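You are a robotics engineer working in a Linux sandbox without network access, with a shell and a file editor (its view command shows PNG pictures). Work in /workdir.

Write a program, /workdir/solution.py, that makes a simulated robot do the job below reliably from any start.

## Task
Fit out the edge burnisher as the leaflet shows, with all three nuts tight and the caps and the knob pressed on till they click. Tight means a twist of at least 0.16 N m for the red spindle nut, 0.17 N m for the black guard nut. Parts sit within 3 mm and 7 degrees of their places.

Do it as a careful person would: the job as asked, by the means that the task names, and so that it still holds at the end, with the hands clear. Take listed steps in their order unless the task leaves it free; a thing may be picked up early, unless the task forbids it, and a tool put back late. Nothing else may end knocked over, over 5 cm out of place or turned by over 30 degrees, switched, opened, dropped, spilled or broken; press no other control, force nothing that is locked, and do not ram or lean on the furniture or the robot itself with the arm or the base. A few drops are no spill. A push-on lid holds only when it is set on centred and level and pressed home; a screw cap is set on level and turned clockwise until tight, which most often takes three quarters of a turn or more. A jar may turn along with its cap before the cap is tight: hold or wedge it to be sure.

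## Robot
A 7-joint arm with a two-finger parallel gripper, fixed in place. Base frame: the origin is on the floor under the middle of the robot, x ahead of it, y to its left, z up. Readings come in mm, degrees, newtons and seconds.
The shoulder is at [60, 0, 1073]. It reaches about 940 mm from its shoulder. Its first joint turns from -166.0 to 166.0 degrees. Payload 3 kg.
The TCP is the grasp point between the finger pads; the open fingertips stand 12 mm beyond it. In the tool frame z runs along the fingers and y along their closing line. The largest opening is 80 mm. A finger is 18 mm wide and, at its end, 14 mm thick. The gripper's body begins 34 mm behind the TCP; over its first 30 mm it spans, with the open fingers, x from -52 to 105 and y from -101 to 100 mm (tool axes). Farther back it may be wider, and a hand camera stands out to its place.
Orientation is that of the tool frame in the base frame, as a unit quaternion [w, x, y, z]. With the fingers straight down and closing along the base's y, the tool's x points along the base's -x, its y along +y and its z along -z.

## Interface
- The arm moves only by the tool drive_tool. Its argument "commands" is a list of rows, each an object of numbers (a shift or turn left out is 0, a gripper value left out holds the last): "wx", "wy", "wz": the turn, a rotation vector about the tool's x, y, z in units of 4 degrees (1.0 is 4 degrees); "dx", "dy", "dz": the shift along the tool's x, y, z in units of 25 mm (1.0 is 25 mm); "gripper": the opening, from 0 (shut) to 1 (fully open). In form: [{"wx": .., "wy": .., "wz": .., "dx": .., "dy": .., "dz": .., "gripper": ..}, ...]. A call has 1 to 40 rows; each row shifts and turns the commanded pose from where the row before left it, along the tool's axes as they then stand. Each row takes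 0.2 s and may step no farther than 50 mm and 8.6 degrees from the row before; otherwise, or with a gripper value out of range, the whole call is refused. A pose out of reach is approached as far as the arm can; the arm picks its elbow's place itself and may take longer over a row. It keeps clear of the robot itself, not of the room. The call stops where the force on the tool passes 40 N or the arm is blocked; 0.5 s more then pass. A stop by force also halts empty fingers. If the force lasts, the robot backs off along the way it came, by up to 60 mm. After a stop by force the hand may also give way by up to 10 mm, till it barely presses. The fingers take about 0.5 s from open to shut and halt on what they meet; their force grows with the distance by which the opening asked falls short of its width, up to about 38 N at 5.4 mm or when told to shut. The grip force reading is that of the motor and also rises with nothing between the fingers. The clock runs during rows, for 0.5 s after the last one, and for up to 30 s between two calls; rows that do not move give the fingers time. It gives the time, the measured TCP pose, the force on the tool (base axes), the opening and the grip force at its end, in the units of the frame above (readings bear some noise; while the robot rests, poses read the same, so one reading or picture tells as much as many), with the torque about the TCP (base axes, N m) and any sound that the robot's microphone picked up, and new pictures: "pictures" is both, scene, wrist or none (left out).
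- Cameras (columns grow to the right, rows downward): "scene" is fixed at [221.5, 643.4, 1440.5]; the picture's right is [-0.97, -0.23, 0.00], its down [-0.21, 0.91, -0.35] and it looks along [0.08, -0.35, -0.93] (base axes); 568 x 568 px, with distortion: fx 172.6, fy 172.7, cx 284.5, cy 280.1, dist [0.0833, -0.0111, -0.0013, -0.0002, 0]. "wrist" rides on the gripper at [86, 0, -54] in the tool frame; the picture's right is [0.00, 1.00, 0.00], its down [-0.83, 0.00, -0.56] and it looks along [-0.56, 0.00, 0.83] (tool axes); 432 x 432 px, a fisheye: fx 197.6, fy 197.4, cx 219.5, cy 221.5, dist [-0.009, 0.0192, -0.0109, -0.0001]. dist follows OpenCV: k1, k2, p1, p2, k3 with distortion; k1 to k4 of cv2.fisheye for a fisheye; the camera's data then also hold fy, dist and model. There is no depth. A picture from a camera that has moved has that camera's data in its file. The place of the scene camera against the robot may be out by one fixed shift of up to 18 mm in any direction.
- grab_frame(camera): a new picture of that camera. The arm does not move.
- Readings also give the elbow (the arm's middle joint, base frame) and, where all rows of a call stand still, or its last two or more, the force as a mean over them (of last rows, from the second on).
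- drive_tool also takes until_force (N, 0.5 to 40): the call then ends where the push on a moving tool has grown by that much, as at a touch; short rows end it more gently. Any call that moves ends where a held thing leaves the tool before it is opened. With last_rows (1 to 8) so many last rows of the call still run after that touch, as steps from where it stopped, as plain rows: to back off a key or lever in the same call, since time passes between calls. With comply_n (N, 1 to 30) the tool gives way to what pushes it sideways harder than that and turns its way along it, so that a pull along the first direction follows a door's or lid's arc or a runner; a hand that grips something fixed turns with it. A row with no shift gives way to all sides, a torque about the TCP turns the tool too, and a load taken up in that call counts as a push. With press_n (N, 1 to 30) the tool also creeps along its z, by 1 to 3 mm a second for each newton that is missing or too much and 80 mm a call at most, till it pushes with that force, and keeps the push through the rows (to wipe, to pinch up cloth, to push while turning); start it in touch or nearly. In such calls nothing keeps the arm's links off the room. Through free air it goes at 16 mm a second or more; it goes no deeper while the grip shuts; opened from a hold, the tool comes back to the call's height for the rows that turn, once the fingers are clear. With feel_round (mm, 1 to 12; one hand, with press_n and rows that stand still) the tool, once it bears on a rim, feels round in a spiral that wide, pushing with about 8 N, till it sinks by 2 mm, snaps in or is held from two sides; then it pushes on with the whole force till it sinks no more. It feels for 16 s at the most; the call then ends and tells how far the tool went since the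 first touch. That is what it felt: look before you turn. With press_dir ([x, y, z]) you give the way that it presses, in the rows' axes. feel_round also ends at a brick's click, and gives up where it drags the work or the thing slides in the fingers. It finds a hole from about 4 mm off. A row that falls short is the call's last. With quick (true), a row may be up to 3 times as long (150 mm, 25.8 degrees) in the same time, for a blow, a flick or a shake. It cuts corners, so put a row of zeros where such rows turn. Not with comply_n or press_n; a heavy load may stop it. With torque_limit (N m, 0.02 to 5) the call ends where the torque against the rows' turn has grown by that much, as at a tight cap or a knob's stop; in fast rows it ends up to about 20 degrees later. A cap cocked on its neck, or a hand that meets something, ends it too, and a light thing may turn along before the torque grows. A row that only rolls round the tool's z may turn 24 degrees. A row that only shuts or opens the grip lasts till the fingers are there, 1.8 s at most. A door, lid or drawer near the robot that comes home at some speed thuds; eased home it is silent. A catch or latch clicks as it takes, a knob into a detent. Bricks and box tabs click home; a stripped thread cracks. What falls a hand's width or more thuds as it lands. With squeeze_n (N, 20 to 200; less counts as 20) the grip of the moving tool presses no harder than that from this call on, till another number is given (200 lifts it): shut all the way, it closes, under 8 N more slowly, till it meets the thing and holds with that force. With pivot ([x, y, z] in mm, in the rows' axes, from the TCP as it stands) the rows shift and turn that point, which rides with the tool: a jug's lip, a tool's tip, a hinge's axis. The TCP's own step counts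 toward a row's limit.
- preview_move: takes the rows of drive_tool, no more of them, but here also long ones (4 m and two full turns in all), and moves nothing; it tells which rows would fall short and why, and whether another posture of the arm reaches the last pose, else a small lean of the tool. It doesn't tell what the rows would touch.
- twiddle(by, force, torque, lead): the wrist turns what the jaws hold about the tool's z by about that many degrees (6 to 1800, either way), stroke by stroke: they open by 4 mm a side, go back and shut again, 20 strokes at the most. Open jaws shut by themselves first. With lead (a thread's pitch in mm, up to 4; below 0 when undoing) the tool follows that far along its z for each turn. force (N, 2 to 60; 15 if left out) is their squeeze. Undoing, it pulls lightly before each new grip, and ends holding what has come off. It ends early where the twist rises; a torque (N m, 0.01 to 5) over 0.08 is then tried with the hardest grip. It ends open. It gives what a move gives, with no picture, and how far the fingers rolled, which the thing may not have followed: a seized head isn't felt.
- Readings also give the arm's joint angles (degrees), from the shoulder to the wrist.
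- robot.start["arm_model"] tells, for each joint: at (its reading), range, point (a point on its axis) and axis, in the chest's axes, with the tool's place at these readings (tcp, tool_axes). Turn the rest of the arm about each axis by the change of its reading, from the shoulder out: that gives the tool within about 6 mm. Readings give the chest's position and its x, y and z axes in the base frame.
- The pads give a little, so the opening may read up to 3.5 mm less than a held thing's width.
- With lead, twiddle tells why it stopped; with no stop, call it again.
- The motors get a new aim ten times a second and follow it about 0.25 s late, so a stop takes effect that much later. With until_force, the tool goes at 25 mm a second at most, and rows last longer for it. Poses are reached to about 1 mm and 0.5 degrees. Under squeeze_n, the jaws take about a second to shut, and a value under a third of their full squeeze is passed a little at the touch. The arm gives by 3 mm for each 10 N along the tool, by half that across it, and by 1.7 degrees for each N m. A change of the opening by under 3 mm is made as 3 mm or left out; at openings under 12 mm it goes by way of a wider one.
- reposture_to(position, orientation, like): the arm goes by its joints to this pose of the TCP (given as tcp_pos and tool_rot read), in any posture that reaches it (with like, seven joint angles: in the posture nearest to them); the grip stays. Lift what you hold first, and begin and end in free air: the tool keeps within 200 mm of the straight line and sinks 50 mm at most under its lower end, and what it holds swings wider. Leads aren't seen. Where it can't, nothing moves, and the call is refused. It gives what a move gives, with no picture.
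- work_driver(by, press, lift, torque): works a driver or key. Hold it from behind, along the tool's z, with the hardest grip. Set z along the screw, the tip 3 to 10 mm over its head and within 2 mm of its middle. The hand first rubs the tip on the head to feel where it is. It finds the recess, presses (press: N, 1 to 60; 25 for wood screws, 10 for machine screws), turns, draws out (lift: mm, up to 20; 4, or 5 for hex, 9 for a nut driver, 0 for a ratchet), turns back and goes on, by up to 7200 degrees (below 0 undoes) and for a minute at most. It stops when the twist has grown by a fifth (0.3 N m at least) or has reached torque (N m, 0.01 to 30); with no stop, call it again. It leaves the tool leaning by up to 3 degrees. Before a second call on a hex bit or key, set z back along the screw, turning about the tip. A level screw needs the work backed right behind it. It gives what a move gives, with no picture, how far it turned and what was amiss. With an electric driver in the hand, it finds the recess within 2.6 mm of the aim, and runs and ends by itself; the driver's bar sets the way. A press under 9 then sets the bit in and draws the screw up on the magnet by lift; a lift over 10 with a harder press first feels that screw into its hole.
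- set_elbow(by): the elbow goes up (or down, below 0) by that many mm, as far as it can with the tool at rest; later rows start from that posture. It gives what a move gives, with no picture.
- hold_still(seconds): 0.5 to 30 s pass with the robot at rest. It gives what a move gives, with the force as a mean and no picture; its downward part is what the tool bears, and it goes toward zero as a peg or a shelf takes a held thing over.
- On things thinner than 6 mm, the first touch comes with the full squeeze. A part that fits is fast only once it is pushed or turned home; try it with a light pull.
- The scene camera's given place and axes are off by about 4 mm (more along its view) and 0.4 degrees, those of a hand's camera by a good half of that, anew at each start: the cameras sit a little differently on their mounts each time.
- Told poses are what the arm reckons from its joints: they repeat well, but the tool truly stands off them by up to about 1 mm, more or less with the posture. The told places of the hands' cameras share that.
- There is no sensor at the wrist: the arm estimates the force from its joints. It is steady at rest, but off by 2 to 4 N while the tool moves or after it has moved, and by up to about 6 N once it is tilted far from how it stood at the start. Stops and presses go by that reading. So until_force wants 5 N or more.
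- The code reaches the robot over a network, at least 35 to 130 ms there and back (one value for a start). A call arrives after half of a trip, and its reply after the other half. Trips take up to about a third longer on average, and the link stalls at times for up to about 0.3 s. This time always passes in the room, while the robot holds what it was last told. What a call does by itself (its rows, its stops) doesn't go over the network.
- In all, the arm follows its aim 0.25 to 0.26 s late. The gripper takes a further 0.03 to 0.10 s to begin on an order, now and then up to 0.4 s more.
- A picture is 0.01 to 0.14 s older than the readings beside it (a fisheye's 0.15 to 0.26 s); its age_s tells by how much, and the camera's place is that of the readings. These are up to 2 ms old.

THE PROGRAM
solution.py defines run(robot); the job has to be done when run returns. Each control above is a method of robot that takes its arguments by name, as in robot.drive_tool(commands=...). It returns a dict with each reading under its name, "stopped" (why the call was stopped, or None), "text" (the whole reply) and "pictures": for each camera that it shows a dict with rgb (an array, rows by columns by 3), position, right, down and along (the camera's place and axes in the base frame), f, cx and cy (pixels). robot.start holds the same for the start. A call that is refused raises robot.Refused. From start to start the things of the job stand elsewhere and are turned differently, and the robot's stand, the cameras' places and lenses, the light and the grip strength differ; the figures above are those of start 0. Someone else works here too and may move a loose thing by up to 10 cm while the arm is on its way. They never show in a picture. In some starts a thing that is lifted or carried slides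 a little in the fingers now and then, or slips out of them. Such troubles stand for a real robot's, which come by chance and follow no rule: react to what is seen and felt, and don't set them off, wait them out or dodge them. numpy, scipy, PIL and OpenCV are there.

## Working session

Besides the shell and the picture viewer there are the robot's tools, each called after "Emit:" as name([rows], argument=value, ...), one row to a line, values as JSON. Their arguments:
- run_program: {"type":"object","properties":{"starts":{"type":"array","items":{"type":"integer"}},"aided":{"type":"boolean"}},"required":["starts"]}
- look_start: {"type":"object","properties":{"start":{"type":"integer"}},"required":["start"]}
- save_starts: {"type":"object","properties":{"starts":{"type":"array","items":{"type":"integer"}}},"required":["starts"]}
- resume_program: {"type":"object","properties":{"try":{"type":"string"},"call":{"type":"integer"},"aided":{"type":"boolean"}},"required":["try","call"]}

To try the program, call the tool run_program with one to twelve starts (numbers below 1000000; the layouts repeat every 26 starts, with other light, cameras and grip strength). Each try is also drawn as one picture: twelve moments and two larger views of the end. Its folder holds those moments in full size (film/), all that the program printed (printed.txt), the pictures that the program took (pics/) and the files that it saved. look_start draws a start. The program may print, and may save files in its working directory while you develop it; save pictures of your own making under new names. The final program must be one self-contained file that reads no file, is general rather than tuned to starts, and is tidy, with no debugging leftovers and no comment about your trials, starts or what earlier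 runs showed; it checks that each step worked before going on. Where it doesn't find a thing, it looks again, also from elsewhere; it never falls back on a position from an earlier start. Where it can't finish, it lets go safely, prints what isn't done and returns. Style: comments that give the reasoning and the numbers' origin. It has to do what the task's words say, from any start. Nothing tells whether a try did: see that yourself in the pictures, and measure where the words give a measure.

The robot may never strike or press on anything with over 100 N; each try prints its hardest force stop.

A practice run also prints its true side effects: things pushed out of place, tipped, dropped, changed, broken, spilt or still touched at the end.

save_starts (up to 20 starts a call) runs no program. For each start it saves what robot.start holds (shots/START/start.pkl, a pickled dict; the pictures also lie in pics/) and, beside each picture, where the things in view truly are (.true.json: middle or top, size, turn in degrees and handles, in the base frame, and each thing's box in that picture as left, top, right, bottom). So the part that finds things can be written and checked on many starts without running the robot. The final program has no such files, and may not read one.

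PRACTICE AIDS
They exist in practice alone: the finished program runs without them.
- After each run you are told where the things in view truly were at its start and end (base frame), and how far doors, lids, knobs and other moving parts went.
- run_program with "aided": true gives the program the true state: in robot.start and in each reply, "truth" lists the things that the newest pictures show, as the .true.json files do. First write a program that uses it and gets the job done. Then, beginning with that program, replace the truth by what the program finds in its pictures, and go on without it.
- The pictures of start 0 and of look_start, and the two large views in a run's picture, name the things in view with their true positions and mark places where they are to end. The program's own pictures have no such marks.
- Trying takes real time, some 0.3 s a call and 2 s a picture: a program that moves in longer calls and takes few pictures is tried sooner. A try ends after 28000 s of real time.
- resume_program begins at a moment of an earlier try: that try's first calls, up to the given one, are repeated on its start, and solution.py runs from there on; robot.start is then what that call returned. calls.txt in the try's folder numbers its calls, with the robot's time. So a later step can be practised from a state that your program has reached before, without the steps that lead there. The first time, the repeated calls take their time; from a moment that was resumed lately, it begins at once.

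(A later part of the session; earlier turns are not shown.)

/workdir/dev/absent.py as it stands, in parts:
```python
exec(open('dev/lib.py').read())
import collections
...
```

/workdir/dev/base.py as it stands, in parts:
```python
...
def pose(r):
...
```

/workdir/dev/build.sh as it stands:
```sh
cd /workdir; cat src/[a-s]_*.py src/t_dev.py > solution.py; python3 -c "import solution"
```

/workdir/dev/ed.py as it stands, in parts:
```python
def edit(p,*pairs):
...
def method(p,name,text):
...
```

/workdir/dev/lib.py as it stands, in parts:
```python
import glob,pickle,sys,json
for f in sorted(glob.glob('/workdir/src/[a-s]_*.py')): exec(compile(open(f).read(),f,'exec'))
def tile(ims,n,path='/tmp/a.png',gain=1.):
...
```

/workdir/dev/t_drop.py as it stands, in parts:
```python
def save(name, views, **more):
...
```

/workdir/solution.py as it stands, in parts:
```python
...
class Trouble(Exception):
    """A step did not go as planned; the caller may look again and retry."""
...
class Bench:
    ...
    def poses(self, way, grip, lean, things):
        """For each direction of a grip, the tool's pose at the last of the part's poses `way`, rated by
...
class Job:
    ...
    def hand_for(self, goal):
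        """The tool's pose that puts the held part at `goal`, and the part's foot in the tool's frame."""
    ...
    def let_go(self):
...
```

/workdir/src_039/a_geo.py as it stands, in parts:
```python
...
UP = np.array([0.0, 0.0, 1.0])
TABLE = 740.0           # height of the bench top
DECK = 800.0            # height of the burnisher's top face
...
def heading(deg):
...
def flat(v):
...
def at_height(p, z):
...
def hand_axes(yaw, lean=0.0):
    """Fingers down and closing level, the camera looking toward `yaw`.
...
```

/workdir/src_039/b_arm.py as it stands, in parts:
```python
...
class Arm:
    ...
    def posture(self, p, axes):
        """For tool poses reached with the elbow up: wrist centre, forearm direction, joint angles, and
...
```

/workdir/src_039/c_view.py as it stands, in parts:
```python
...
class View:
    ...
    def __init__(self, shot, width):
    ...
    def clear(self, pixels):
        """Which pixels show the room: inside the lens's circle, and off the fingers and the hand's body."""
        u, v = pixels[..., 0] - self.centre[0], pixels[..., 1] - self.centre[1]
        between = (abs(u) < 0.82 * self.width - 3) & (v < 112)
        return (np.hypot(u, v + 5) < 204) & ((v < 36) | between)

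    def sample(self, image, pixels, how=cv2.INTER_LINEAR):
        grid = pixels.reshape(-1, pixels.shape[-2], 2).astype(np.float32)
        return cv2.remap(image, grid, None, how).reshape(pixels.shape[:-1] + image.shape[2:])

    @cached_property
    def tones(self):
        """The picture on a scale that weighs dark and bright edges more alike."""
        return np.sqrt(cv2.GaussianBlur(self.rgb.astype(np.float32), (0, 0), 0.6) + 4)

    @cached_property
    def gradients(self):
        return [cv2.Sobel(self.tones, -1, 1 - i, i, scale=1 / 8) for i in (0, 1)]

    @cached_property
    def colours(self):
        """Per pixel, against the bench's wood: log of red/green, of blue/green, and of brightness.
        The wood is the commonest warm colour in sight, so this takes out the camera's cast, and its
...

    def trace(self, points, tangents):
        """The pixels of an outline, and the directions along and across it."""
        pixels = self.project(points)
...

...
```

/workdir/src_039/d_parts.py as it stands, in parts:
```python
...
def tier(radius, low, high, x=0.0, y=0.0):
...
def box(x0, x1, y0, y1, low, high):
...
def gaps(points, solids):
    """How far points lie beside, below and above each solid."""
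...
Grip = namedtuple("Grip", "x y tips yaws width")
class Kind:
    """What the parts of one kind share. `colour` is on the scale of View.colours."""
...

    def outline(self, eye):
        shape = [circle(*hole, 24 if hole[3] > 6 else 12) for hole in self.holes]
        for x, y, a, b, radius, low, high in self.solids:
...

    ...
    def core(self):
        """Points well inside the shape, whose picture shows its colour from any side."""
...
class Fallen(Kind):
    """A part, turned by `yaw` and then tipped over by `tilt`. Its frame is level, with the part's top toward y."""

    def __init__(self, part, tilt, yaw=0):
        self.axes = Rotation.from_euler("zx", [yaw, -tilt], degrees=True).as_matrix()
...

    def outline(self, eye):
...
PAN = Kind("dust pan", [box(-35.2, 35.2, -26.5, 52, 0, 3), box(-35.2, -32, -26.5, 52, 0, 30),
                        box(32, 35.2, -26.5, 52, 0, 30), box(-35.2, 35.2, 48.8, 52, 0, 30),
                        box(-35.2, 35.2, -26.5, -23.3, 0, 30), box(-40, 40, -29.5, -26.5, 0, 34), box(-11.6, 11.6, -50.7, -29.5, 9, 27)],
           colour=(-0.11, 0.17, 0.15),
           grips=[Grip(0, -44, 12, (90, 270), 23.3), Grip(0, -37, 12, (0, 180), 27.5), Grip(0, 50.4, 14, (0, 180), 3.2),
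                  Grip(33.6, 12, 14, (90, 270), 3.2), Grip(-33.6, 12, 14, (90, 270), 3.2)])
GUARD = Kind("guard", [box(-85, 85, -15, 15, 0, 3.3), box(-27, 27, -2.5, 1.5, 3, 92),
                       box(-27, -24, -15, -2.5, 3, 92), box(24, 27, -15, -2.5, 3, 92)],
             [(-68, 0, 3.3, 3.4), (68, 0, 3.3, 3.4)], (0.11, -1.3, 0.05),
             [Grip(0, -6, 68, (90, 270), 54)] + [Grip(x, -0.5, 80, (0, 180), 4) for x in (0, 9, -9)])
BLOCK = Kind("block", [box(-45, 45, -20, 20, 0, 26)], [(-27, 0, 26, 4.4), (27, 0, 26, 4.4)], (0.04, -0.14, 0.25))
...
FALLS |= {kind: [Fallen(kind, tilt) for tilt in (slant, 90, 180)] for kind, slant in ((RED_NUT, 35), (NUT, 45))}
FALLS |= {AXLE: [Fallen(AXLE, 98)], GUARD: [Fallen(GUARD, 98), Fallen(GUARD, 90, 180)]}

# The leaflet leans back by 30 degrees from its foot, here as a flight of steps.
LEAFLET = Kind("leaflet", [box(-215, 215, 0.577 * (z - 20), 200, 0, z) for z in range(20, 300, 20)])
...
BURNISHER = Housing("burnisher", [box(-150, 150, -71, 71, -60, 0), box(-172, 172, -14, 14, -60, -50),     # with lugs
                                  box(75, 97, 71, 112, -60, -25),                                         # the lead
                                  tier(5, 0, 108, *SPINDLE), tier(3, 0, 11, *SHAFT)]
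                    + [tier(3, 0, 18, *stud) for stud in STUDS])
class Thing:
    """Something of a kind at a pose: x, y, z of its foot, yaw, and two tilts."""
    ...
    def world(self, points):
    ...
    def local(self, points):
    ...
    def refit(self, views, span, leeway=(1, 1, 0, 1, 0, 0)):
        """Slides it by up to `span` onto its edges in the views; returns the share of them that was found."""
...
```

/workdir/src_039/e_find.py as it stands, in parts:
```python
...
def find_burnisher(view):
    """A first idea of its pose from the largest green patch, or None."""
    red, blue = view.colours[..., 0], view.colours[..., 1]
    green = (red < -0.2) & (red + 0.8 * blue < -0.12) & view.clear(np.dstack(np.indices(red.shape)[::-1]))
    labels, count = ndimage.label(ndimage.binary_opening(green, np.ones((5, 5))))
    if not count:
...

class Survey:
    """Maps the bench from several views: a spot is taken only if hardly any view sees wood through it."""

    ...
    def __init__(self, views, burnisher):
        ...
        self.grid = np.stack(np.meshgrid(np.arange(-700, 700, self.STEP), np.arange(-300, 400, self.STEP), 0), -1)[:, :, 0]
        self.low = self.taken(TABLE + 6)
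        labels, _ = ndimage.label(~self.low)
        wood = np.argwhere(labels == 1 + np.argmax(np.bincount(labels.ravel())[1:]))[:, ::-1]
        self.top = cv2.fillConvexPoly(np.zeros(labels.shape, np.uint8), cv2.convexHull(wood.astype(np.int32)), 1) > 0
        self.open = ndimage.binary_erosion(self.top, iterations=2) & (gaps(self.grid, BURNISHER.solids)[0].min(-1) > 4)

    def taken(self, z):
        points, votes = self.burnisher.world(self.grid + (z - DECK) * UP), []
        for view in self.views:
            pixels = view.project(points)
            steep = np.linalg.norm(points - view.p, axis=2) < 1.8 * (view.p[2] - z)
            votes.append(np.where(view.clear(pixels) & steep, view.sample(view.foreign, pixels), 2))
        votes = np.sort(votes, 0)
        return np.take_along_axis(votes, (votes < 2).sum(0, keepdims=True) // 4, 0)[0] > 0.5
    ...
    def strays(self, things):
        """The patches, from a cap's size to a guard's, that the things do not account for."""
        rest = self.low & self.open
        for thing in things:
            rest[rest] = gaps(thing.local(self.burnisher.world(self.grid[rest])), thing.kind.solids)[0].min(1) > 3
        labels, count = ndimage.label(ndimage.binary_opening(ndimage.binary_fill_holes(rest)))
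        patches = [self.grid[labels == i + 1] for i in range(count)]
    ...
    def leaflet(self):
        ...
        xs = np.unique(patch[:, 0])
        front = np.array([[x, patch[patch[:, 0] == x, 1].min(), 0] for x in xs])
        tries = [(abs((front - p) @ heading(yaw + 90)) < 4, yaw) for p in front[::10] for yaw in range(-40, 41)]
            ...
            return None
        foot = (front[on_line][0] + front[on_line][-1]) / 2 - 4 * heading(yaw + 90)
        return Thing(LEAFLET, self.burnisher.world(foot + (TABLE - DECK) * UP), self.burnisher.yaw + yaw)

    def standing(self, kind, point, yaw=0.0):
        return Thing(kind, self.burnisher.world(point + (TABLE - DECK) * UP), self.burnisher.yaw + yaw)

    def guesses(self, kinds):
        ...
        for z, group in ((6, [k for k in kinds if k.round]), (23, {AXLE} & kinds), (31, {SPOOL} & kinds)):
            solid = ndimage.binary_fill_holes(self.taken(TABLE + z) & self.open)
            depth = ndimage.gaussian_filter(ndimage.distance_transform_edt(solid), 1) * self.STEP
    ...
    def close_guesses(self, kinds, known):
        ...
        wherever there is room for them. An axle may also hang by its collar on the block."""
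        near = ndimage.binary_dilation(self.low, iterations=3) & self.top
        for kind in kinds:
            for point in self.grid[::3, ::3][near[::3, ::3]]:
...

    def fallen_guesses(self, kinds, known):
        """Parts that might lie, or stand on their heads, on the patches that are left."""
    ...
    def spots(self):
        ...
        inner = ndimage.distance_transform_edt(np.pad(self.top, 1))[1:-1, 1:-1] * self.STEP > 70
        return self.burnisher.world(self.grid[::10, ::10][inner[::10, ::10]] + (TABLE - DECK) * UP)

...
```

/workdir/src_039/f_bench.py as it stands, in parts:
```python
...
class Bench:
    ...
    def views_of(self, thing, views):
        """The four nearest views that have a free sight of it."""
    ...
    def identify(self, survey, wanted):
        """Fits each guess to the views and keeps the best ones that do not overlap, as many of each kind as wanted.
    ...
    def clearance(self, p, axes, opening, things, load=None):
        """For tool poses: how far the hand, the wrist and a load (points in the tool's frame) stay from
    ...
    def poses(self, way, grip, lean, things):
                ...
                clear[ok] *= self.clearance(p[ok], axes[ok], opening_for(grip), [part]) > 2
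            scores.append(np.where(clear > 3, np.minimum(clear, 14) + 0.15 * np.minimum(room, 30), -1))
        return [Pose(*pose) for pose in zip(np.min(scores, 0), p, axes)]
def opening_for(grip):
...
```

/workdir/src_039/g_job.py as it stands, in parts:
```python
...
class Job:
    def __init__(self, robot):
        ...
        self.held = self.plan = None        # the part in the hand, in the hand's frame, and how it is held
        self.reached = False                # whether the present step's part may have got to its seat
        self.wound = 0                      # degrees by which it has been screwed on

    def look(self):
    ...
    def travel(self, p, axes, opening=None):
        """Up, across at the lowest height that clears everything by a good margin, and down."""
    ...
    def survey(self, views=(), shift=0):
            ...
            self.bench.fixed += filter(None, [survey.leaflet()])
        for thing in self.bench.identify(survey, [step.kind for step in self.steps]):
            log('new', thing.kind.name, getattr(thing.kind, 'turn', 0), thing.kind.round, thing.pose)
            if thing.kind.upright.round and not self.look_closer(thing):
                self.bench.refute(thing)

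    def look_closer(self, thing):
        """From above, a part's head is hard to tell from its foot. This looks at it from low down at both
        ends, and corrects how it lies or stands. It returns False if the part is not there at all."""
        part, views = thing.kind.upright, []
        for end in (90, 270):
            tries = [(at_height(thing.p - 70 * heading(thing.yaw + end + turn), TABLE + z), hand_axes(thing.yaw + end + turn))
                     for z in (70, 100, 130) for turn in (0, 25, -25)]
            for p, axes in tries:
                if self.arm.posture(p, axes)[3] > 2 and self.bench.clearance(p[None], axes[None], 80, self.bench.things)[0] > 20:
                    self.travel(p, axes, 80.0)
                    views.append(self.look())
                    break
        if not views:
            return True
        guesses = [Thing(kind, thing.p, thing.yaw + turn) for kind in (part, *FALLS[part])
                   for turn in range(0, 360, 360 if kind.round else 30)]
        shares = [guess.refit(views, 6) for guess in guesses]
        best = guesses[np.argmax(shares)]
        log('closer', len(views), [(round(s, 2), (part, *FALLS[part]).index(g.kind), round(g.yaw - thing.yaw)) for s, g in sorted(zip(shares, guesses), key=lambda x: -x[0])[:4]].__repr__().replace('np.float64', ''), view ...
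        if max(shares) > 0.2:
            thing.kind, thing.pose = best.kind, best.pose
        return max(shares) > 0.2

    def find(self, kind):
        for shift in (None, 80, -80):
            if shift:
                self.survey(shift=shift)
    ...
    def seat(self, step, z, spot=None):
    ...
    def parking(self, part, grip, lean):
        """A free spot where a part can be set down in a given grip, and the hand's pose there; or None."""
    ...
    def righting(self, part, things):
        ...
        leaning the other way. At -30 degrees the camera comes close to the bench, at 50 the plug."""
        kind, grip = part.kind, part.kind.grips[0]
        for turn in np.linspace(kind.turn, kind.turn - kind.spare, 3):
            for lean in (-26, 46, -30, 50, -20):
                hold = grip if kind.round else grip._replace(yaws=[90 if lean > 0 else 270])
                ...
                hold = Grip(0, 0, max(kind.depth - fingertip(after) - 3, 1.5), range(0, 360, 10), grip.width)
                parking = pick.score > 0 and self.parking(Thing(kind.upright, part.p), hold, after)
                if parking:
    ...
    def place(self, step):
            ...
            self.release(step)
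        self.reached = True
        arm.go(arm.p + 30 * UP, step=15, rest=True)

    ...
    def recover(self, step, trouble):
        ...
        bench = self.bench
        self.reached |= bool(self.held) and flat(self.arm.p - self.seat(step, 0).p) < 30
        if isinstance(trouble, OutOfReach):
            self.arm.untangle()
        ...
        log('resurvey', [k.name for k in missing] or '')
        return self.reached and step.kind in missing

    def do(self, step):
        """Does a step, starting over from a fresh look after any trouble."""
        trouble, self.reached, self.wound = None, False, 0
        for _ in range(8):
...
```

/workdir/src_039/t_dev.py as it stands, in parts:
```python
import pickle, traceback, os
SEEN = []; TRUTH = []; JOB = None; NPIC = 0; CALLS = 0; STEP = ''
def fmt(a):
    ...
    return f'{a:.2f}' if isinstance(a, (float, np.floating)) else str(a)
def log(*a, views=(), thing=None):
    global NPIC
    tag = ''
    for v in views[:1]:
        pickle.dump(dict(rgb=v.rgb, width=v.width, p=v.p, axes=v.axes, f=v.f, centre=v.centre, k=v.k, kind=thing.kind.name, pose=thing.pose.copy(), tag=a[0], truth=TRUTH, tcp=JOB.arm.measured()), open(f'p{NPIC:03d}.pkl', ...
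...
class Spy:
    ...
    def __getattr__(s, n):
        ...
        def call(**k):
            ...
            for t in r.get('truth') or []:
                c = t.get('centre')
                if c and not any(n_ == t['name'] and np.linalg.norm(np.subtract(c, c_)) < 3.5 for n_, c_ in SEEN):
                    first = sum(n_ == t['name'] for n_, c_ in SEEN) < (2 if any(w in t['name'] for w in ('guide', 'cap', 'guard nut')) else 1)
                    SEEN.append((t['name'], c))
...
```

```bash
cd /workdir && cat > /tmp/e1.py <<'EOF'
exec(open('dev/ed.py').read())
edit('src/c_view.py',
('''    def trace(self, points, tangents):''','''    @cached_property
    def green(self):
        """Which pixels have the colour of the burnisher's housing."""
        red, blue = self.colours[..., 0], self.colours[..., 1]
        return (red < -0.2) & (red + 0.8 * blue < -0.12)

    def trace(self, points, tangents):'''))
edit('src/e_find.py',
('''    red, blue = view.colours[..., 0], view.colours[..., 1]
    green = (red < -0.2) & (red + 0.8 * blue < -0.12) & view.clear(np.dstack(np.indices(red.shape)[::-1]))
''','''    green = view.green & view.clear(np.dstack(np.indices(view.green.shape)[::-1]))
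'''),
('''    """Maps the bench from several views: a spot is taken only if hardly any view sees wood through it."""''',
'''    """Maps the bench and the burnisher's top from several views: a spot is taken only if hardly any
    view sees wood or green through it."""'''),
('''        self.low = self.taken(TABLE + 6)
        labels, _ = ndimage.label(~self.low)
''','''        beside = gaps(self.grid, BURNISHER.solids)[0]
        self.deck = beside[..., 0] < -2
        self.grid[~self.deck, 2] = TABLE - DECK
        self.low = self.taken(6)
        labels, _ = ndimage.label(~self.low & ~self.deck)
'''),
('''(gaps(self.grid, BURNISHER.solids)[0].min(-1) > 4)''','''(beside.min(-1) > 4)'''),
('''    def taken(self, z):
        points, votes = self.burnisher.world(self.grid + (z - DECK) * UP), []
''','''    def taken(self, rise):
        points, votes = self.burnisher.world(self.grid + rise * UP), []
'''),
('''1.8 * (view.p[2] - z)
            votes.append(np.where(view.clear(pixels) & steep, view.sample(view.foreign, pixels), 2))
''','''1.8 * (view.p - points)[..., 2]
            vote = np.where(self.deck, view.sample(np.float32(~view.green), pixels), view.sample(view.foreign, pixels))
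            votes.append(np.where(view.clear(pixels) & steep, vote, 2))
'''),
('''        rest = self.low & self.open
        for thing in things:
            rest[rest] = gaps(thing.local(self.burnisher.world(self.grid[rest])), thing.kind.solids)[0].min(1) > 3
''','''        rest = self.low & (self.open | self.deck)
        for thing in things:
            beside, _, above = gaps(thing.local(self.burnisher.world(self.grid[rest])), thing.kind.solids)
            rest[rest] = ((beside > 3) | (above > -1)).all(1)
'''),
('''foot = (front[on_line][0] + front[on_line][-1]) / 2 - 4 * heading(yaw + 90)
        return Thing(LEAFLET, self.burnisher.world(foot + (TABLE - DECK) * UP), self.burnisher.yaw + yaw)''',
'''return self.standing(LEAFLET, (front[on_line][0] + front[on_line][-1]) / 2 - 4 * heading(yaw + 90), yaw)'''),
('''1].min(), 0] for x in xs])''','''1].min(), TABLE - DECK] for x in xs])'''),
('''self.burnisher.world(point + (TABLE - DECK) * UP), self.burnisher.yaw + yaw)''','''self.burnisher.world(point), self.burnisher.yaw + yaw)'''),
('''self.taken(TABLE + z)''','''self.taken(z)'''),
('''iterations=3) & self.top
''','''iterations=3) & self.top & ~self.deck
'''),
('''[inner[::10, ::10]] + (TABLE - DECK) * UP)''','''[(inner & ~self.deck)[::10, ::10]])'''),
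)
method('src/e_find.py','fallen_guesses','''
    def dropped_guesses(self, kinds, known):
        """Parts that might stand or lie in any way on the patches that are left."""
        for patch in self.strays(known):
            for kind in (k for part in kinds if part in FALLS for k in (part, *FALLS[part])):
                footings = [(patch.mean(0), 0)] if kind.round else self.footings(kind, patch, 6)
                yield from (self.standing(kind, point, yaw) for point, yaw in footings)
''')
edit('src/f_bench.py',('fallen_guesses','dropped_guesses'),('np.where(clear > 3,','np.where(clear > 2.9,'))
s=open('src/d_parts.py').read(); a=s.index('    def __init__(self, part, tilt, yaw=0):'); b=s.index('    def outline(self, eye):\n        shape = self.upright')
s=s[:a]+'''    def __init__(self, part, tilt, yaw=0, hold=None):
        self.axes = Rotation.from_euler("zx", [yaw, -tilt], degrees=True).as_matrix()
        corners = np.array([[[x + i * (a + r), y + j * (b + r), z] for i in (-1, 1) for j in (-1, 1) for z in (low, high)]
                            for x, y, a, b, r, low, high in part.solids]) @ self.axes.T
        middle = self.axes[:, 2] * part.core[:, 2].mean()
        self.foot = -at_height(middle, corners[..., 2].min())
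        solids = [box(*np.c_[c.min(0), c.max(0)].ravel()) for c in corners + self.foot]
        # The hand rights it by a `turn`, or first lays it on its side if it stands on its head. The turn may
        # fall short by a third of the angle at which the part would topple.
        self.turn = tilt - 90 * (tilt > 135)
        self.spare = math.degrees(math.atan2(part.solids[0, 4], part.height / 2)) / 3 if part.round else 5
        # It is held about where it is held when upright, and after the turn it reaches a `depth` under the TCP.
        grip = part.grips[0]
        hold = self.axes @ (hold or (0, 0, min(grip.tips + 12, part.height - 3)))
        self.depth = Rotation.from_euler("x", self.turn, degrees=True).apply(hold - corners.reshape(-1, 3))[:, 2].max()
        across, ends = hold + self.foot, self.axes[:, 2] * part.height / 2 + self.foot
        tips = max(1.5, across[2] - 14)
        grips = [Grip(0, across[1], tips, (90, 270), grip.width)]
        if tilt == 180:
            grips = [grip._replace(tips=max(1.5, part.height - 14))]
        elif part.round and part.height < 60:       # a grip by its ends only serves to get it away from a wall
            grips.append(Grip(0, ends[1], tips, (0, 180), part.height))
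        super().__init__(part.name, solids, (), part.colour, grips, part.squeeze)
        self.upright, self.round, self.core = part, tilt == 180, part.core @ self.axes.T + self.foot

'''+s[b:]
open('src/d_parts.py','w').write(s)
edit('src/d_parts.py',('''Fallen(GUARD, 90, 180)]}
''','''Fallen(GUARD, 90, 180)],
          PAN: [Fallen(PAN, tilt, hold=(0, -48.5, 18)) for tilt in (90, 177)]}
'''))
method('src/g_job.py','look_closer','''
    def look_closer(self, thing):
        """From above, a part's head is hard to tell from its foot, or its front from its back. This looks at
        it from low down and corrects how it lies or stands. It returns False if the part is not there at all."""
        part, views = thing.kind.upright, []
        for side in thing.yaw + np.arange(90, 450, 180 if part.round else 90):
            tries = [(thing.p + rise * UP - back * heading(side + turn), hand_axes(side + turn))
                     for back, rise in ((70, 70), (70, 100), (70, 130), (140, 130)) for turn in (0, 25, -25)]
            for p, axes in tries:
                if self.arm.posture(p, axes)[3] > 2 and self.bench.clearance(p[None], axes[None], 80, self.bench.things)[0] > 20:
                    self.travel(p, axes, 80.0)
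                    views += self.bench.views_of(thing, [self.look()])
                    break
        if not views:
            return True
        guesses = [Thing(kind, thing.p, thing.yaw + turn) for kind in (part, *FALLS[part])
                   for turn in range(0, 360, 360 if kind.round else 30)]
        shares = np.array([guess.refit(views, 6) for guess in guesses])
        # The open side of the guard or the pan shows the edges of the closed one and more, so their number counts.
        lengths = [part.round or sum(len(guess.kind.outline(guess.local(v.p))) for v in views) for guess in guesses]
        best = guesses[np.argmax((shares - shares.max() / 2) * lengths)]
        log('closer', len(views), [(round(s, 2), n, (part, *FALLS[part]).index(g.kind), round(g.yaw - thing.yaw)) for s, n, g in sorted(zip(shares, lengths, guesses), key=lambda x: -(x[0] - shares.max() / 2) * x[1])[:4]].__repr__().replace('np.float64', ''), views=views, thing=best)
        if shares.max() > 0.2:
            thing.kind, thing.pose = best.kind, best.pose
        return shares.max() > 0.2
''')
edit('src/g_job.py',
('''        for thing in self.bench.identify(survey, [step.kind for step in self.steps]):
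''','''        log('survey', save=(views, self))
        new = self.bench.identify(survey, [step.kind for step in self.steps])
        for thing in [t for t in self.bench.loose if t in new or first and not t.kind.round]:
'''),
('''if thing.kind.upright.round and not self.look_closer(thing):''','''if thing.kind is not BLOCK and not self.look_closer(thing):'''),
('''        self.reached = False                # whether the present step's part may have got to its seat
''','''        self.reached = None                 # the hand's pose at the seat, once the present step's part may have got there
'''),
('''        self.reached = True
''','''        self.reached = plan.place
'''),
('''None, False, 0''','''None, None, 0'''),
('''        self.reached |= bool(self.held) and flat(self.arm.p - self.seat(step, 0).p) < 30
''','''        if self.held and max(flat(p - self.seat(step, 0).p) for p in (self.arm.p, self.plan.place.p)) < 30:
            self.reached = self.plan.place
'''),
('''        return self.reached and step.kind in missing
''','''        if not (self.reached and step.kind in missing):
            return False
        self.travel(self.reached.p + 45 * UP, self.reached.axes, opening_for(step.kind.grips[0]))
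        return True
'''),
('''            for lean in (-26, 46, -30, 50, -20):''','''            for lean in (-26, 46, -30, 50, -20, -40):'''),
('''        kind, grip = part.kind, part.kind.grips[0]
        for turn in''','''        kind, grip = part.kind, part.kind.grips[0]
        ground = Thing(Kind("ground", [tier(kind.upright.radius + abs(kind.upright.grips[0].y), -5, 0)]), part.p)
        for turn in'''),
('''self.parking(Thing(kind.upright, part.p), hold, after)''','''self.parking(ground, hold, after)'''),
)
edit('src/t_dev.py',('''def log(*a, views=(), thing=None):
    global NPIC
    tag = \'\'
''','''def log(*a, views=(), thing=None, save=None):
    global NPIC
    tag = \'\'
    if save:
        pickle.dump(dict(V=[dict(rgb=v.rgb, width=v.width, p=v.p, axes=v.axes, f=v.f, centre=v.centre, k=v.k) for v in save[0]], left=len(JOB.steps), fixed=[(t.kind.name, t.pose.copy()) for t in JOB.bench.fixed], loose=[(t.kind.name, t.pose.copy()) for t in JOB.bench.loose], truth=dict(LAST)), open(f's{CALLS:04d}.pkl', 'wb'))
'''),('SEEN = [];','SEEN = []; LAST = {};'),
('''                c = t.get('centre')
''','''                c = t.get('centre')
                if c: LAST[t['name'], tuple(np.round(np.array(c) / 6))] = (CALLS, c, t.get('yaw'))
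'''))
EOF
python3 /tmp/e1.py && sh dev/build.sh && cat > /tmp/c.py <<'EOF'
exec(open('dev/lib.py').read())
for k,fs in FALLS.items():
    for f in fs: print(k.name,f.turn,round(f.spare,1),round(f.depth,1),[(round(g.y,1),round(g.tips,1),round(g.width,1)) for g in f.grips].__repr__().replace('np.float64',''))
EOF
dev/py /tmp/c.py > /tmp/new.txt; sed 's#/workdir/src/#/workdir/src_039/#' dev/lib.py > /tmp/lib0.py; sed 's#dev/lib.py#/tmp/lib0.py#' /tmp/c.py > /tmp/c0.py; dev/py /tmp/c0.py > /tmp/old.txt; diff /tmp/old.txt /tmp/new.txt; ls dev
```

```text
4,5c4,5
< dark wheel 90 22.5 14 [((3.6), (12.5), 53.0), ((0.6), (12.5), (22.0))]
< pale wheel 90 21.5 14 [((3.7), (8.8), 45.6), ((0.5), (8.8), (21.7))]
---
> dark wheel 90 22.5 14.0 [((3.6), (12.5), 53.0), ((0.6), (12.5), (22.0))]
> pale wheel 90 21.5 14.0 [((3.7), (8.8), 45.6), ((0.5), (8.8), (21.7))]
7c7
< guide spool 90 12.9 26 [((10.9), 1.5, 25.6), ((0.8), 1.5, (31.8))]
---
> guide spool 90 12.9 26.0 [((10.9), 1.5, 25.6), ((0.8), 1.5, (31.8))]
21,23c21,25
< guide axle 98 1.7 50 [((20.2), 1.5, 7.0)]
< guard 98 6.0 80 [((56.9), 1.5, 54)]
< guard 90 6.0 80 [((57.4), 1.5, 54)]
---
> guide axle 98 1.7 50.0 [((20.2), 1.5, 7.0)]
> guard 98 5 80.0 [((56.9), 1.5, 54)]
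> guard 90 5 80.0 [((57.4), 1.5, 54)]
> dust pan 90 5 18.0 [((3.9), (86.5), 23.3)]
> dust pan 87 5 100.5 [((48.6), (3.2), 23.3)]
__pycache__
absent.py
ax7.py
base.py
build.sh
cal.py
col.py
det.py
dims.py
drops.py
ed.py
errs.py
ex.py
exam.py
exam2.py
exam3.py
fit.py
fk.py
gdir.py
geo1.py
geo2.py
geo3.py
geo4.py
geo5.py
green.py
lay.py
leaf.py
lib.py
lstat.py
pk.py
plan.py
plan2.py
plan3.py
py
scan.py
scan2.py
show.py
sl.py
slid.py
slid2.py
stray.py
stray2.py
stroke.py
t11.py
t_drop.py
t_fall.py
tri.py
why.py
why2.py
worlds.pkl
x006.pkl
```

```bash
cd /workdir && sed -n 1,22p runs/039_start44/log.txt | cut -c1-200; sed -n 120,152p runs/039_start44/calls.txt | cut -c1-120; cat > dev/t_deck.py <<'EOF'

_insert = Job.insert; DONE = set(); RNG = None
def insert(job, step):
    global RNG
    RNG = RNG or np.random.default_rng(int(abs(job.burnisher.p[0] * 100)))
    if len(job.steps) in DONE or RNG.random() > PDROP:
        DONE.add(len(job.steps)); return _insert(job, step)
    DONE.add(len(job.steps)); arm, bench, plan = job.arm, job.bench, job.plan
    for _ in range(300):
        xy = np.clip(np.array(step.spot) + RNG.normal(0, 35, 2), [-135, -56], [135, 56])
        spot = job.seat(step, RNG.choice([8, 25]), tuple(xy))
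        low = job.seat(step, 1, tuple(xy))
        if min(np.where(g[2] < 0, g[0], 99).min() for g in [gaps(t.local(low.p), t.kind.solids) for t in bench.fixed]) < step.kind.radius + 2: continue
        place = max(bench.poses([spot], plan.grip, plan.lean, bench.things), key=lambda q: q.score)
        if place.score > 0:
            job.plan = plan._replace(place=place); job.travel(*job.hand_for(spot)[:2]); job.plan = plan
            held = job.held; job.let_go(); job.held = held
            log('DROPPED', step.kind.name, xy)
            raise Trouble('dropped for a test')
    return _insert(job, step)
Job.insert = insert; PDROP = 0.4
EOF
cat dev/t_deck.py >> solution.py
```

```text
0 c0  == dust pan
75 c51  found 21 mount [0.94 0.03 -2.42 -0.12 0.23 -0.21]
110 c54 p000 look guide spool share 0.92 colour 1.05 moved [-0.35 0.01 0 0 0 0] ERR [-0.2 0.4 -0.1]
115 c58 p001 near 0.67 0.36 ERR [-0.2 0.4 -0.1]
121 c61 p002 grip 0.66 z 740.43 w 26.00 lean 0 score 15.67 18.50 ERR [0.8 0.3 0.3]
122 c63  NEW white guide spool [701 64 840] [26 25 32] tcp [300 275 792]
135 c67  set True [700.34 64.05 740.43]
147 c74 p003 look speed knob share 0.42 colour 0.37 moved [-0.17 -0.63 0 0 0 0]
151 c78 p004 near 0.01 2.08
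151 c78  TROUBLE dust pan: the speed knob has been moved at [340.57 244.6 813.99] [84.93 -0.04] [22.4 7.2 16.5 160.4 -8.6 12.9 -37.7]
151 c78  == dust pan
203 c116  new dust pan 0 False [208.63 657.31 740 205.59 0 0]
203 c116  new speed knob 0 True [376.23 326.18 740 -45.03 0 0]
240 c121 p005 closer 1 [((0.4), 0, 0), ((0.32), 1, 180), ((0.32), 1, 186), ((0.32), 2, 0)]
240 c121  resurvey 
255 c124 p006 look speed knob share 0.29 colour 0.34 moved [-0.41 -0.36 0 0 0 0]
260 c128 p007 near 0.25 0.27
265 c131 p008 grip 0.27 z 740.17 w 26.80 lean -12 score 16.26 18.50
278 c135  set True [65.33 672.98 740.17]
285 c140 p009 look dust pan share 0.74 colour 0.30 moved [-0.05 -0.28 0 0.14 0 0] ERR [-0.4 0 0]
289 c144 p010 near 0.69 0.15 ERR [-0.4 0 0]
295 c147 p011 grip 0.63 z 739.62 w 23.50 lean 12 score 18.50 10.64 ERR [-0.4 0 -0.4]
120 240.3 s drive_tool
121 240.4 s grab_frame
122 253.2 s drive_tool
123 255.0 s drive_tool
124 255.1 s grab_frame
125 256.6 s drive_tool
126 258.2 s drive_tool
127 259.6 s drive_tool
128 259.7 s grab_frame
129 262.8 s drive_tool
130 262.9 s grab_frame
131 265.1 s drive_tool
132 266.3 s drive_tool
133 270.8 s drive_tool
134 272.8 s drive_tool
135 277.5 s drive_tool
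136 278.7 s drive_tool
137 279.9 s drive_tool
138 282.8 s drive_tool
139 284.6 s drive_tool
140 284.7 s grab_frame
141 286.6 s drive_tool
142 288.2 s drive_tool
143 289.2 s drive_tool
144 289.3 s grab_frame
145 292.8 s drive_tool
146 292.9 s grab_frame
147 295.2 s drive_tool
148 296.4 s drive_tool
149 298.2 s drive_tool
150 299.5 s drive_tool
151 300.9 s drive_tool
152 301.9 s drive_tool
```

Emit:
resume_program(try="039_start44", call=152, aided=true)

```text
start 44: the program ran to its end; ended at 830 s after 239 calls; force stops 0; side effects: eb pan on the floor; picture: runs/040_start44/film.png
truly, at the start (base frame, mm): steel drive collar middle [242.0, 455.0, 745.0], turned 67.0 degrees; white felt wheel middle [50.0, 571.0, 748.0], turned -113.0 degrees; brass wheel spacer middle [292.0, 337.0, 745.0], turned 71.0 degrees; dark wide-groove wheel middle [346.0, 606.0, 751.0], turned -60.0 degrees; pale three-groove wheel middle [133.0, 487.0, 751.0], turned 98.0 degrees; black top flange middle [369.0, 195.0, 744.0], turned 53.0 degrees; grey dust pan middle [209.0, 657.0, 757.0], turned -154.0 degrees; yellow guard middle [544.0, 98.0, 786.0], turned 154.0 degrees; steel guide axle middle [481.0, 217.0, 773.0], turned -177.0 degrees; white guide spool middle [484.0, 539.0, 756.0], turned 126.0 degrees; steel guide axle middle [750.0, -42.0, 773.0], turned 169.0 degrees; white guide spool middle [300.0, 275.0, 756.0], turned -164.0 degrees; brass wax socket middle [665.0, 403.0, 758.0], turned -16.0 degrees; orange wax stick middle [763.0, 168.0, 766.0], turned 172.0 degrees; red spindle nut middle [466.0, 590.0, 747.0], turned 32.0 degrees; blue axle cap middle [819.0, 76.0, 746.0], turned 2.0 degrees
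truly, at the end (base frame, mm): steel drive collar middle [242.0, 455.0, 745.0], turned 67.0 degrees; white felt wheel middle [50.0, 571.0, 748.0], turned -113.0 degrees; brass wheel spacer middle [292.0, 337.0, 745.0], turned 71.0 degrees; dark wide-groove wheel middle [346.0, 606.0, 751.0], turned -60.0 degrees; pale three-groove wheel middle [133.0, 487.0, 751.0], turned 98.0 degrees; black top flange middle [369.0, 195.0, 744.0], turned 53.0 degrees; yellow guard middle [544.0, 98.0, 786.0], turned 154.0 degrees; steel guide axle middle [481.0, 217.0, 773.0], turned -177.0 degrees; white guide spool middle [484.0, 539.0, 756.0], turned 126.0 degrees; steel guide axle middle [750.0, -42.0, 773.0], turned 169.0 degrees; white guide spool middle [700.0, 64.0, 756.0], turned 146.0 degrees; brass wax socket middle [665.0, 403.0, 758.0], turned -16.0 degrees; orange wax stick middle [763.0, 168.0, 766.0], turned 172.0 degrees; red spindle nut middle [466.0, 590.0, 747.0], turned 32.0 degrees; blue axle cap middle [819.0, 76.0, 746.0], turned 2.0 degrees; black guard nut middle [634.0, -51.0, 747.0], turned -173.0 degrees
Stopped: stopped in row 2: the arm was blocked (arm near the robot's body). Not done: dust pan, drive collar, felt wheel, spacer, dark wheel, pale wheel, top flange, spindle nut, guard, guard nut, guard nut, guide axle, guide axle, guide spool, guide spool, axle cap, axle cap, speed knob, wax socket, wax stick
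```

```bash
cd /workdir && cut -c1-220 runs/040_start44/log.txt; sed -n 23,30p runs/039_start44/log.txt | cut -c1-200
```

```text
302 c0  == dust pan
385 c54  survey
385 c54  new guard 0 False [544.83 97.72 740 154.21 0 0]
432 c66 p000 closer 4 [((0.81), 585, 0, 0), ((0.63), 602, 0, 180), ((0.28), 673, 1, 180), ((0.22), 595, 2, 0)] ERR [0.5 -0.3 0]
432 c66  new block 0 False [643.85 197.93 740 -45.1 0 0]
432 c66  new dust pan 0 False [260.42 625.26 740 -11.9 0 0]
477 c84 p001 closer 4 [((0.28), 478, 0, -1), ((0.2), 203, 2, 181), ((0.15), 484, 0, 185), ((0.14), 259, 2, 216)] ERR [1.3 -1.4 1]
477 c84  found 21 mount [0.88 -0.02 -2.42 -0.1 0.24 -0.2]
500 c87 p002 look dust pan share 0.46 colour 0.97 moved [-1.02 1.82 0 1.43 0 0] ERR [0.3 0.4 1]
505 c91 p003 near 0.46 0.23 ERR [0.3 0.4 1]
510 c94 p004 grip 0.42 z 739.07 w 23.50 lean 0 score 18.50 16.24 ERR [0.4 0.1 0.1]
512 c96  NEW grey dust pan [379 307 945] [80 103 34] tcp [251 584 789]
515 c97  NEW grey dust pan [370 299 775] [80 103 34] tcp [349 277 953]
518 c98 p005 check 0.25  moved [0.03 0 0.12 0 0 0.13] w 23.50 ERR [0.8 0.5 0.1]
518 c98  deck [0 0 0] 0.00
525 c102  slid True [0.25 -85.19 -52.48] F [-0.7 0.3 -3.9]
526 c103  TROUBLE dust pan: the pan does not go in at [340.19 269.37 773.36] [44.9 0] [37.2 17 4.3 155.8 -10.2 7.5 6.6]
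526 c103  == dust pan
528 c106  NEW grey dust pan [192 630 945] [80 103 34] tcp [340 269 788]
537 c109  NEW grey dust pan [191 630 781] [80 103 34] tcp [161 600 974]
543 c110  set True [191.82 631.23 739.6]
590 c144  survey
590 c144  new dust pan 87 False [191.11 630.38 740 135.35 0 0]
653 c160 p006 closer 4 [((0.46), 220, 2, -1), ((0.28), 495, 0, 179), ((0.14), 222, 2, 90), ((0.14), 241, 2, 113)] ERR [0.5 0.2 1.1]
653 c160  resurvey 
653 c160  route [-1.77 1.9] [72.71 608.5 809.85 62.68 0.03] [77.31 659.06 855 -32.95 -26]
679 c163 p007 look dust pan share 0.63 colour 0.31 moved [-0.2 0.26 0 0.13 0 0] ERR [0.3 0.5 1.1]
687 c169 p008 near 0.45 0.02 ERR [0.3 0.5 1.1]
693 c172 p009 grip 0.49 z 739.68 w 24.00 lean -26 score 14.75 18.50 ERR [0.4 -0.5 0.8]
694 c174  NEW grey dust pan [-76 673 831] [80 103 34] tcp [156 596 782]
708 c178  stand -26 [0 61] True 2.60 w 24.00
757 c212  survey
757 c212  new dust pan 87 False [-98.65 688.94 740 9.63 0 0]
806 c224  NEW grey dust pan [451 446 17] [80 103 34] tcp [-110 758 810]
806 c224  STOPPED drive_tool stopped in row 39: the arm was blocked (arm near the robot's body); the commanded pose is now the measured one
806 c224  heard: thud
814 c224  TROUBLE dust pan: stopped in row 39: the arm was blocked (arm near the robot's body) at [-162.3 664 809.8] [14.14 0] [117.6 46.6 -10.8 89.4 11.1 45 88.2]
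814 c224  == dust pan
816 c226  STOPPED drive_tool stopped in row 2: the arm was blocked (arm near the robot's body); the commanded pose is now the measured one
816 c226  TROUBLE dust pan: stopped in row 2: the arm was blocked (arm near the robot's body) at [-162.5 664.5 819.9] [14.14 -0.01] [117.6 45.6 -10.8 89.7 10.7 45.7 88.3]
816 c226  == dust pan
818 c228  STOPPED drive_tool stopped in row 2: the arm was blocked (arm near the robot's body); the commanded pose is now the measured one
819 c228  TROUBLE dust pan: stopped in row 2: the arm was blocked (arm near the robot's body) at [-162.4 664.3 822] [14.14 -0.01] [117.5 45.3 -10.7 89.8 10.6 45.8 88.4]
819 c228  == dust pan
820 c230  STOPPED drive_tool stopped in row 2: the arm was blocked (arm near the robot's body); the commanded pose is now the measured one
821 c230  TROUBLE dust pan: stopped in row 2: the arm was blocked (arm near the robot's body) at [-162.3 664.5 831.7] [14.14 -0.01] [117.4 44.3 -10.6 90 10.2 46.6 88.6]
821 c230  == dust pan
822 c232  STOPPED drive_tool stopped in row 2: the arm was blocked (arm near the robot's body); the commanded pose is now the measured one
823 c232  TROUBLE dust pan: stopped in row 2: the arm was blocked (arm near the robot's body) at [-162.4 664.3 834] [14.14 -0.01] [117.3 44 -10.5 90.1 10 46.7 88.7]
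823 c232  == dust pan
824 c234  STOPPED drive_tool stopped in row 2: the arm was blocked (arm near the robot's body); the commanded pose is now the measured one
825 c234  TROUBLE dust pan: stopped in row 2: the arm was blocked (arm near the robot's body) at [-162 664 836.2] [14.14 -0.01] [117.2 43.7 -10.4 90.2 9.8 46.9 88.8]
825 c234  == dust pan
826 c236  STOPPED drive_tool stopped in row 2: the arm was blocked (arm near the robot's body); the commanded pose is now the measured one
827 c236  TROUBLE dust pan: stopped in row 2: the arm was blocked (arm near the robot's body) at [-161.9 663.7 845.7] [14.14 -0.01] [117.1 42.7 -10.3 90.4 9.4 47.7 89]
828 c238  STOPPED drive_tool stopped in row 2: the arm was blocked (arm near the robot's body); the commanded pose is now the measured one
829 c239  STOPPED drive_tool stopped in row 2: the arm was blocked (arm near the robot's body); the commanded pose is now the measured one
296 c149  STOPPED drive_tool stopped in row 6: the held thing left the tool; the commanded pose is now the measured one
296 c149  heard: thud
298 c149  TROUBLE dust pan: stopped in row 6: the held thing left the tool at [189.3 694.2 956.6] [-244.37 12.01] [69.6 42.6 17 72.4 -18.3 77.4 -26.5]
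298 c149  == dust pan
298 c150  NEW grey dust pan [260 626 756] [80 103 34] tcp [189 694 957]
345 c182  new dust pan 0 False [260.64 625.56 740 -11.84 0 0]
345 c182  resurvey 
365 c185 p012 look dust pan share 0.51 colour 0.94 moved [-0.53 0.61 0 0.26 0 0] ERR [0.1 0.2 1]
```

View /workdir/runs/040_start44/film.png

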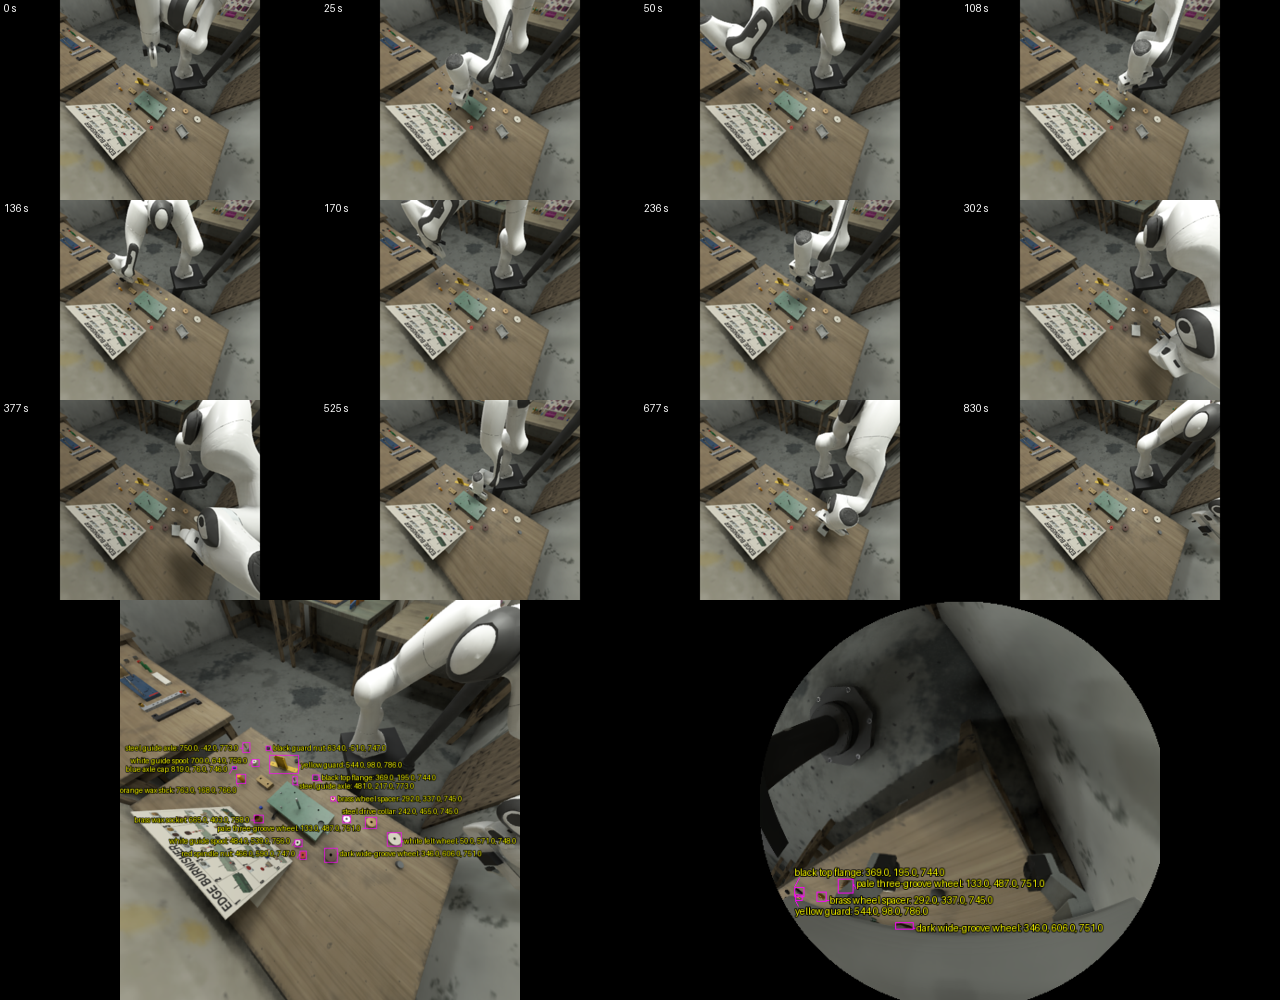

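```bash
cd /workdir && cat dev/show.py; ls runs/040_start44 runs/040_start44/film; ls runs/040_start44/pics | tail -12; tail -32 runs/040_start44/calls.txt
```

```text
exec(open('dev/drops.py').read().split("if __name__")[0])
ims=[]
for a in sys.argv[1:]:
    r,s,n=a.split(':'); d=pickle.load(open(f'runs/{r}_start{s}/p{int(n):03d}.pkl','rb')); v=mk(d); k=[k for k in KIT if k.name==d['kind']][0]; t=Thing(k,[0,0,0]); t.pose=d['pose']
    P=t.world(k.outline(t.local(v.p))[:,:3]); ims+=[crop(v,P,200,12,False),crop(v,P,200,12,True)]
tile(ims,6)
runs/040_start44:
calls.txt
film
film.png
log.txt
p000.pkl
p001.pkl
p002.pkl
p003.pkl
p004.pkl
p005.pkl
p006.pkl
p007.pkl
p008.pkl
p009.pkl
pics
printed.txt
s0054.pkl
s0144.pkl
s0212.pkl
solution.py
world.pkl

runs/040_start44/film:
00_0s.png
01_25s.png
02_50s.png
03_108s.png
04_136s.png
05_170s.png
06_236s.png
07_302s.png
08_377s.png
09_525s.png
10_677s.png
11_830s.png
402_wrist.json
402_wrist.png
406_wrist.json
406_wrist.png
409_wrist.json
409_wrist.png
412_wrist.json
412_wrist.png
418_wrist.json
418_wrist.png
421_wrist.json
421_wrist.png
360 752.9 s drive_tool
361 753.0 s grab_frame
362 755.5 s drive_tool
363 757.1 s drive_tool
364 757.2 s grab_frame
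365 790.2 s drive_tool
366 792.4 s drive_tool
367 792.5 s grab_frame
368 796.1 s drive_tool
369 797.1 s drive_tool
370 798.5 s reposture_to
371 800.1 s drive_tool
372 800.2 s grab_frame
373 803.8 s drive_tool
374 805.6 s drive_tool
375 805.7 s grab_frame
376 814.3 s drive_tool
377 815.5 s drive_tool
378 816.5 s drive_tool
379 817.7 s drive_tool
380 818.6 s drive_tool
381 819.8 s drive_tool
382 820.8 s drive_tool
383 822.0 s drive_tool
384 822.9 s drive_tool
385 824.1 s drive_tool
386 825.0 s drive_tool
387 826.2 s drive_tool
388 827.2 s drive_tool
389 828.4 s drive_tool
390 829.4 s drive_tool
391 830.2 s drive_tool
```

```bash
cd /workdir && cat > /tmp/v.py <<'EOF'
exec(open('dev/lib.py').read())
R='runs/040_start44/'
fs=[R+'film/11_830s.png']+sorted(glob.glob(R+'pics/*wrist.png'))[-5:]
tile([cv2.resize(cv2.imread(f)[...,::-1],(480,480)) for f in fs],3,gain=1.5)
EOF
dev/py /tmp/v.py
```

```text
(no output)
```

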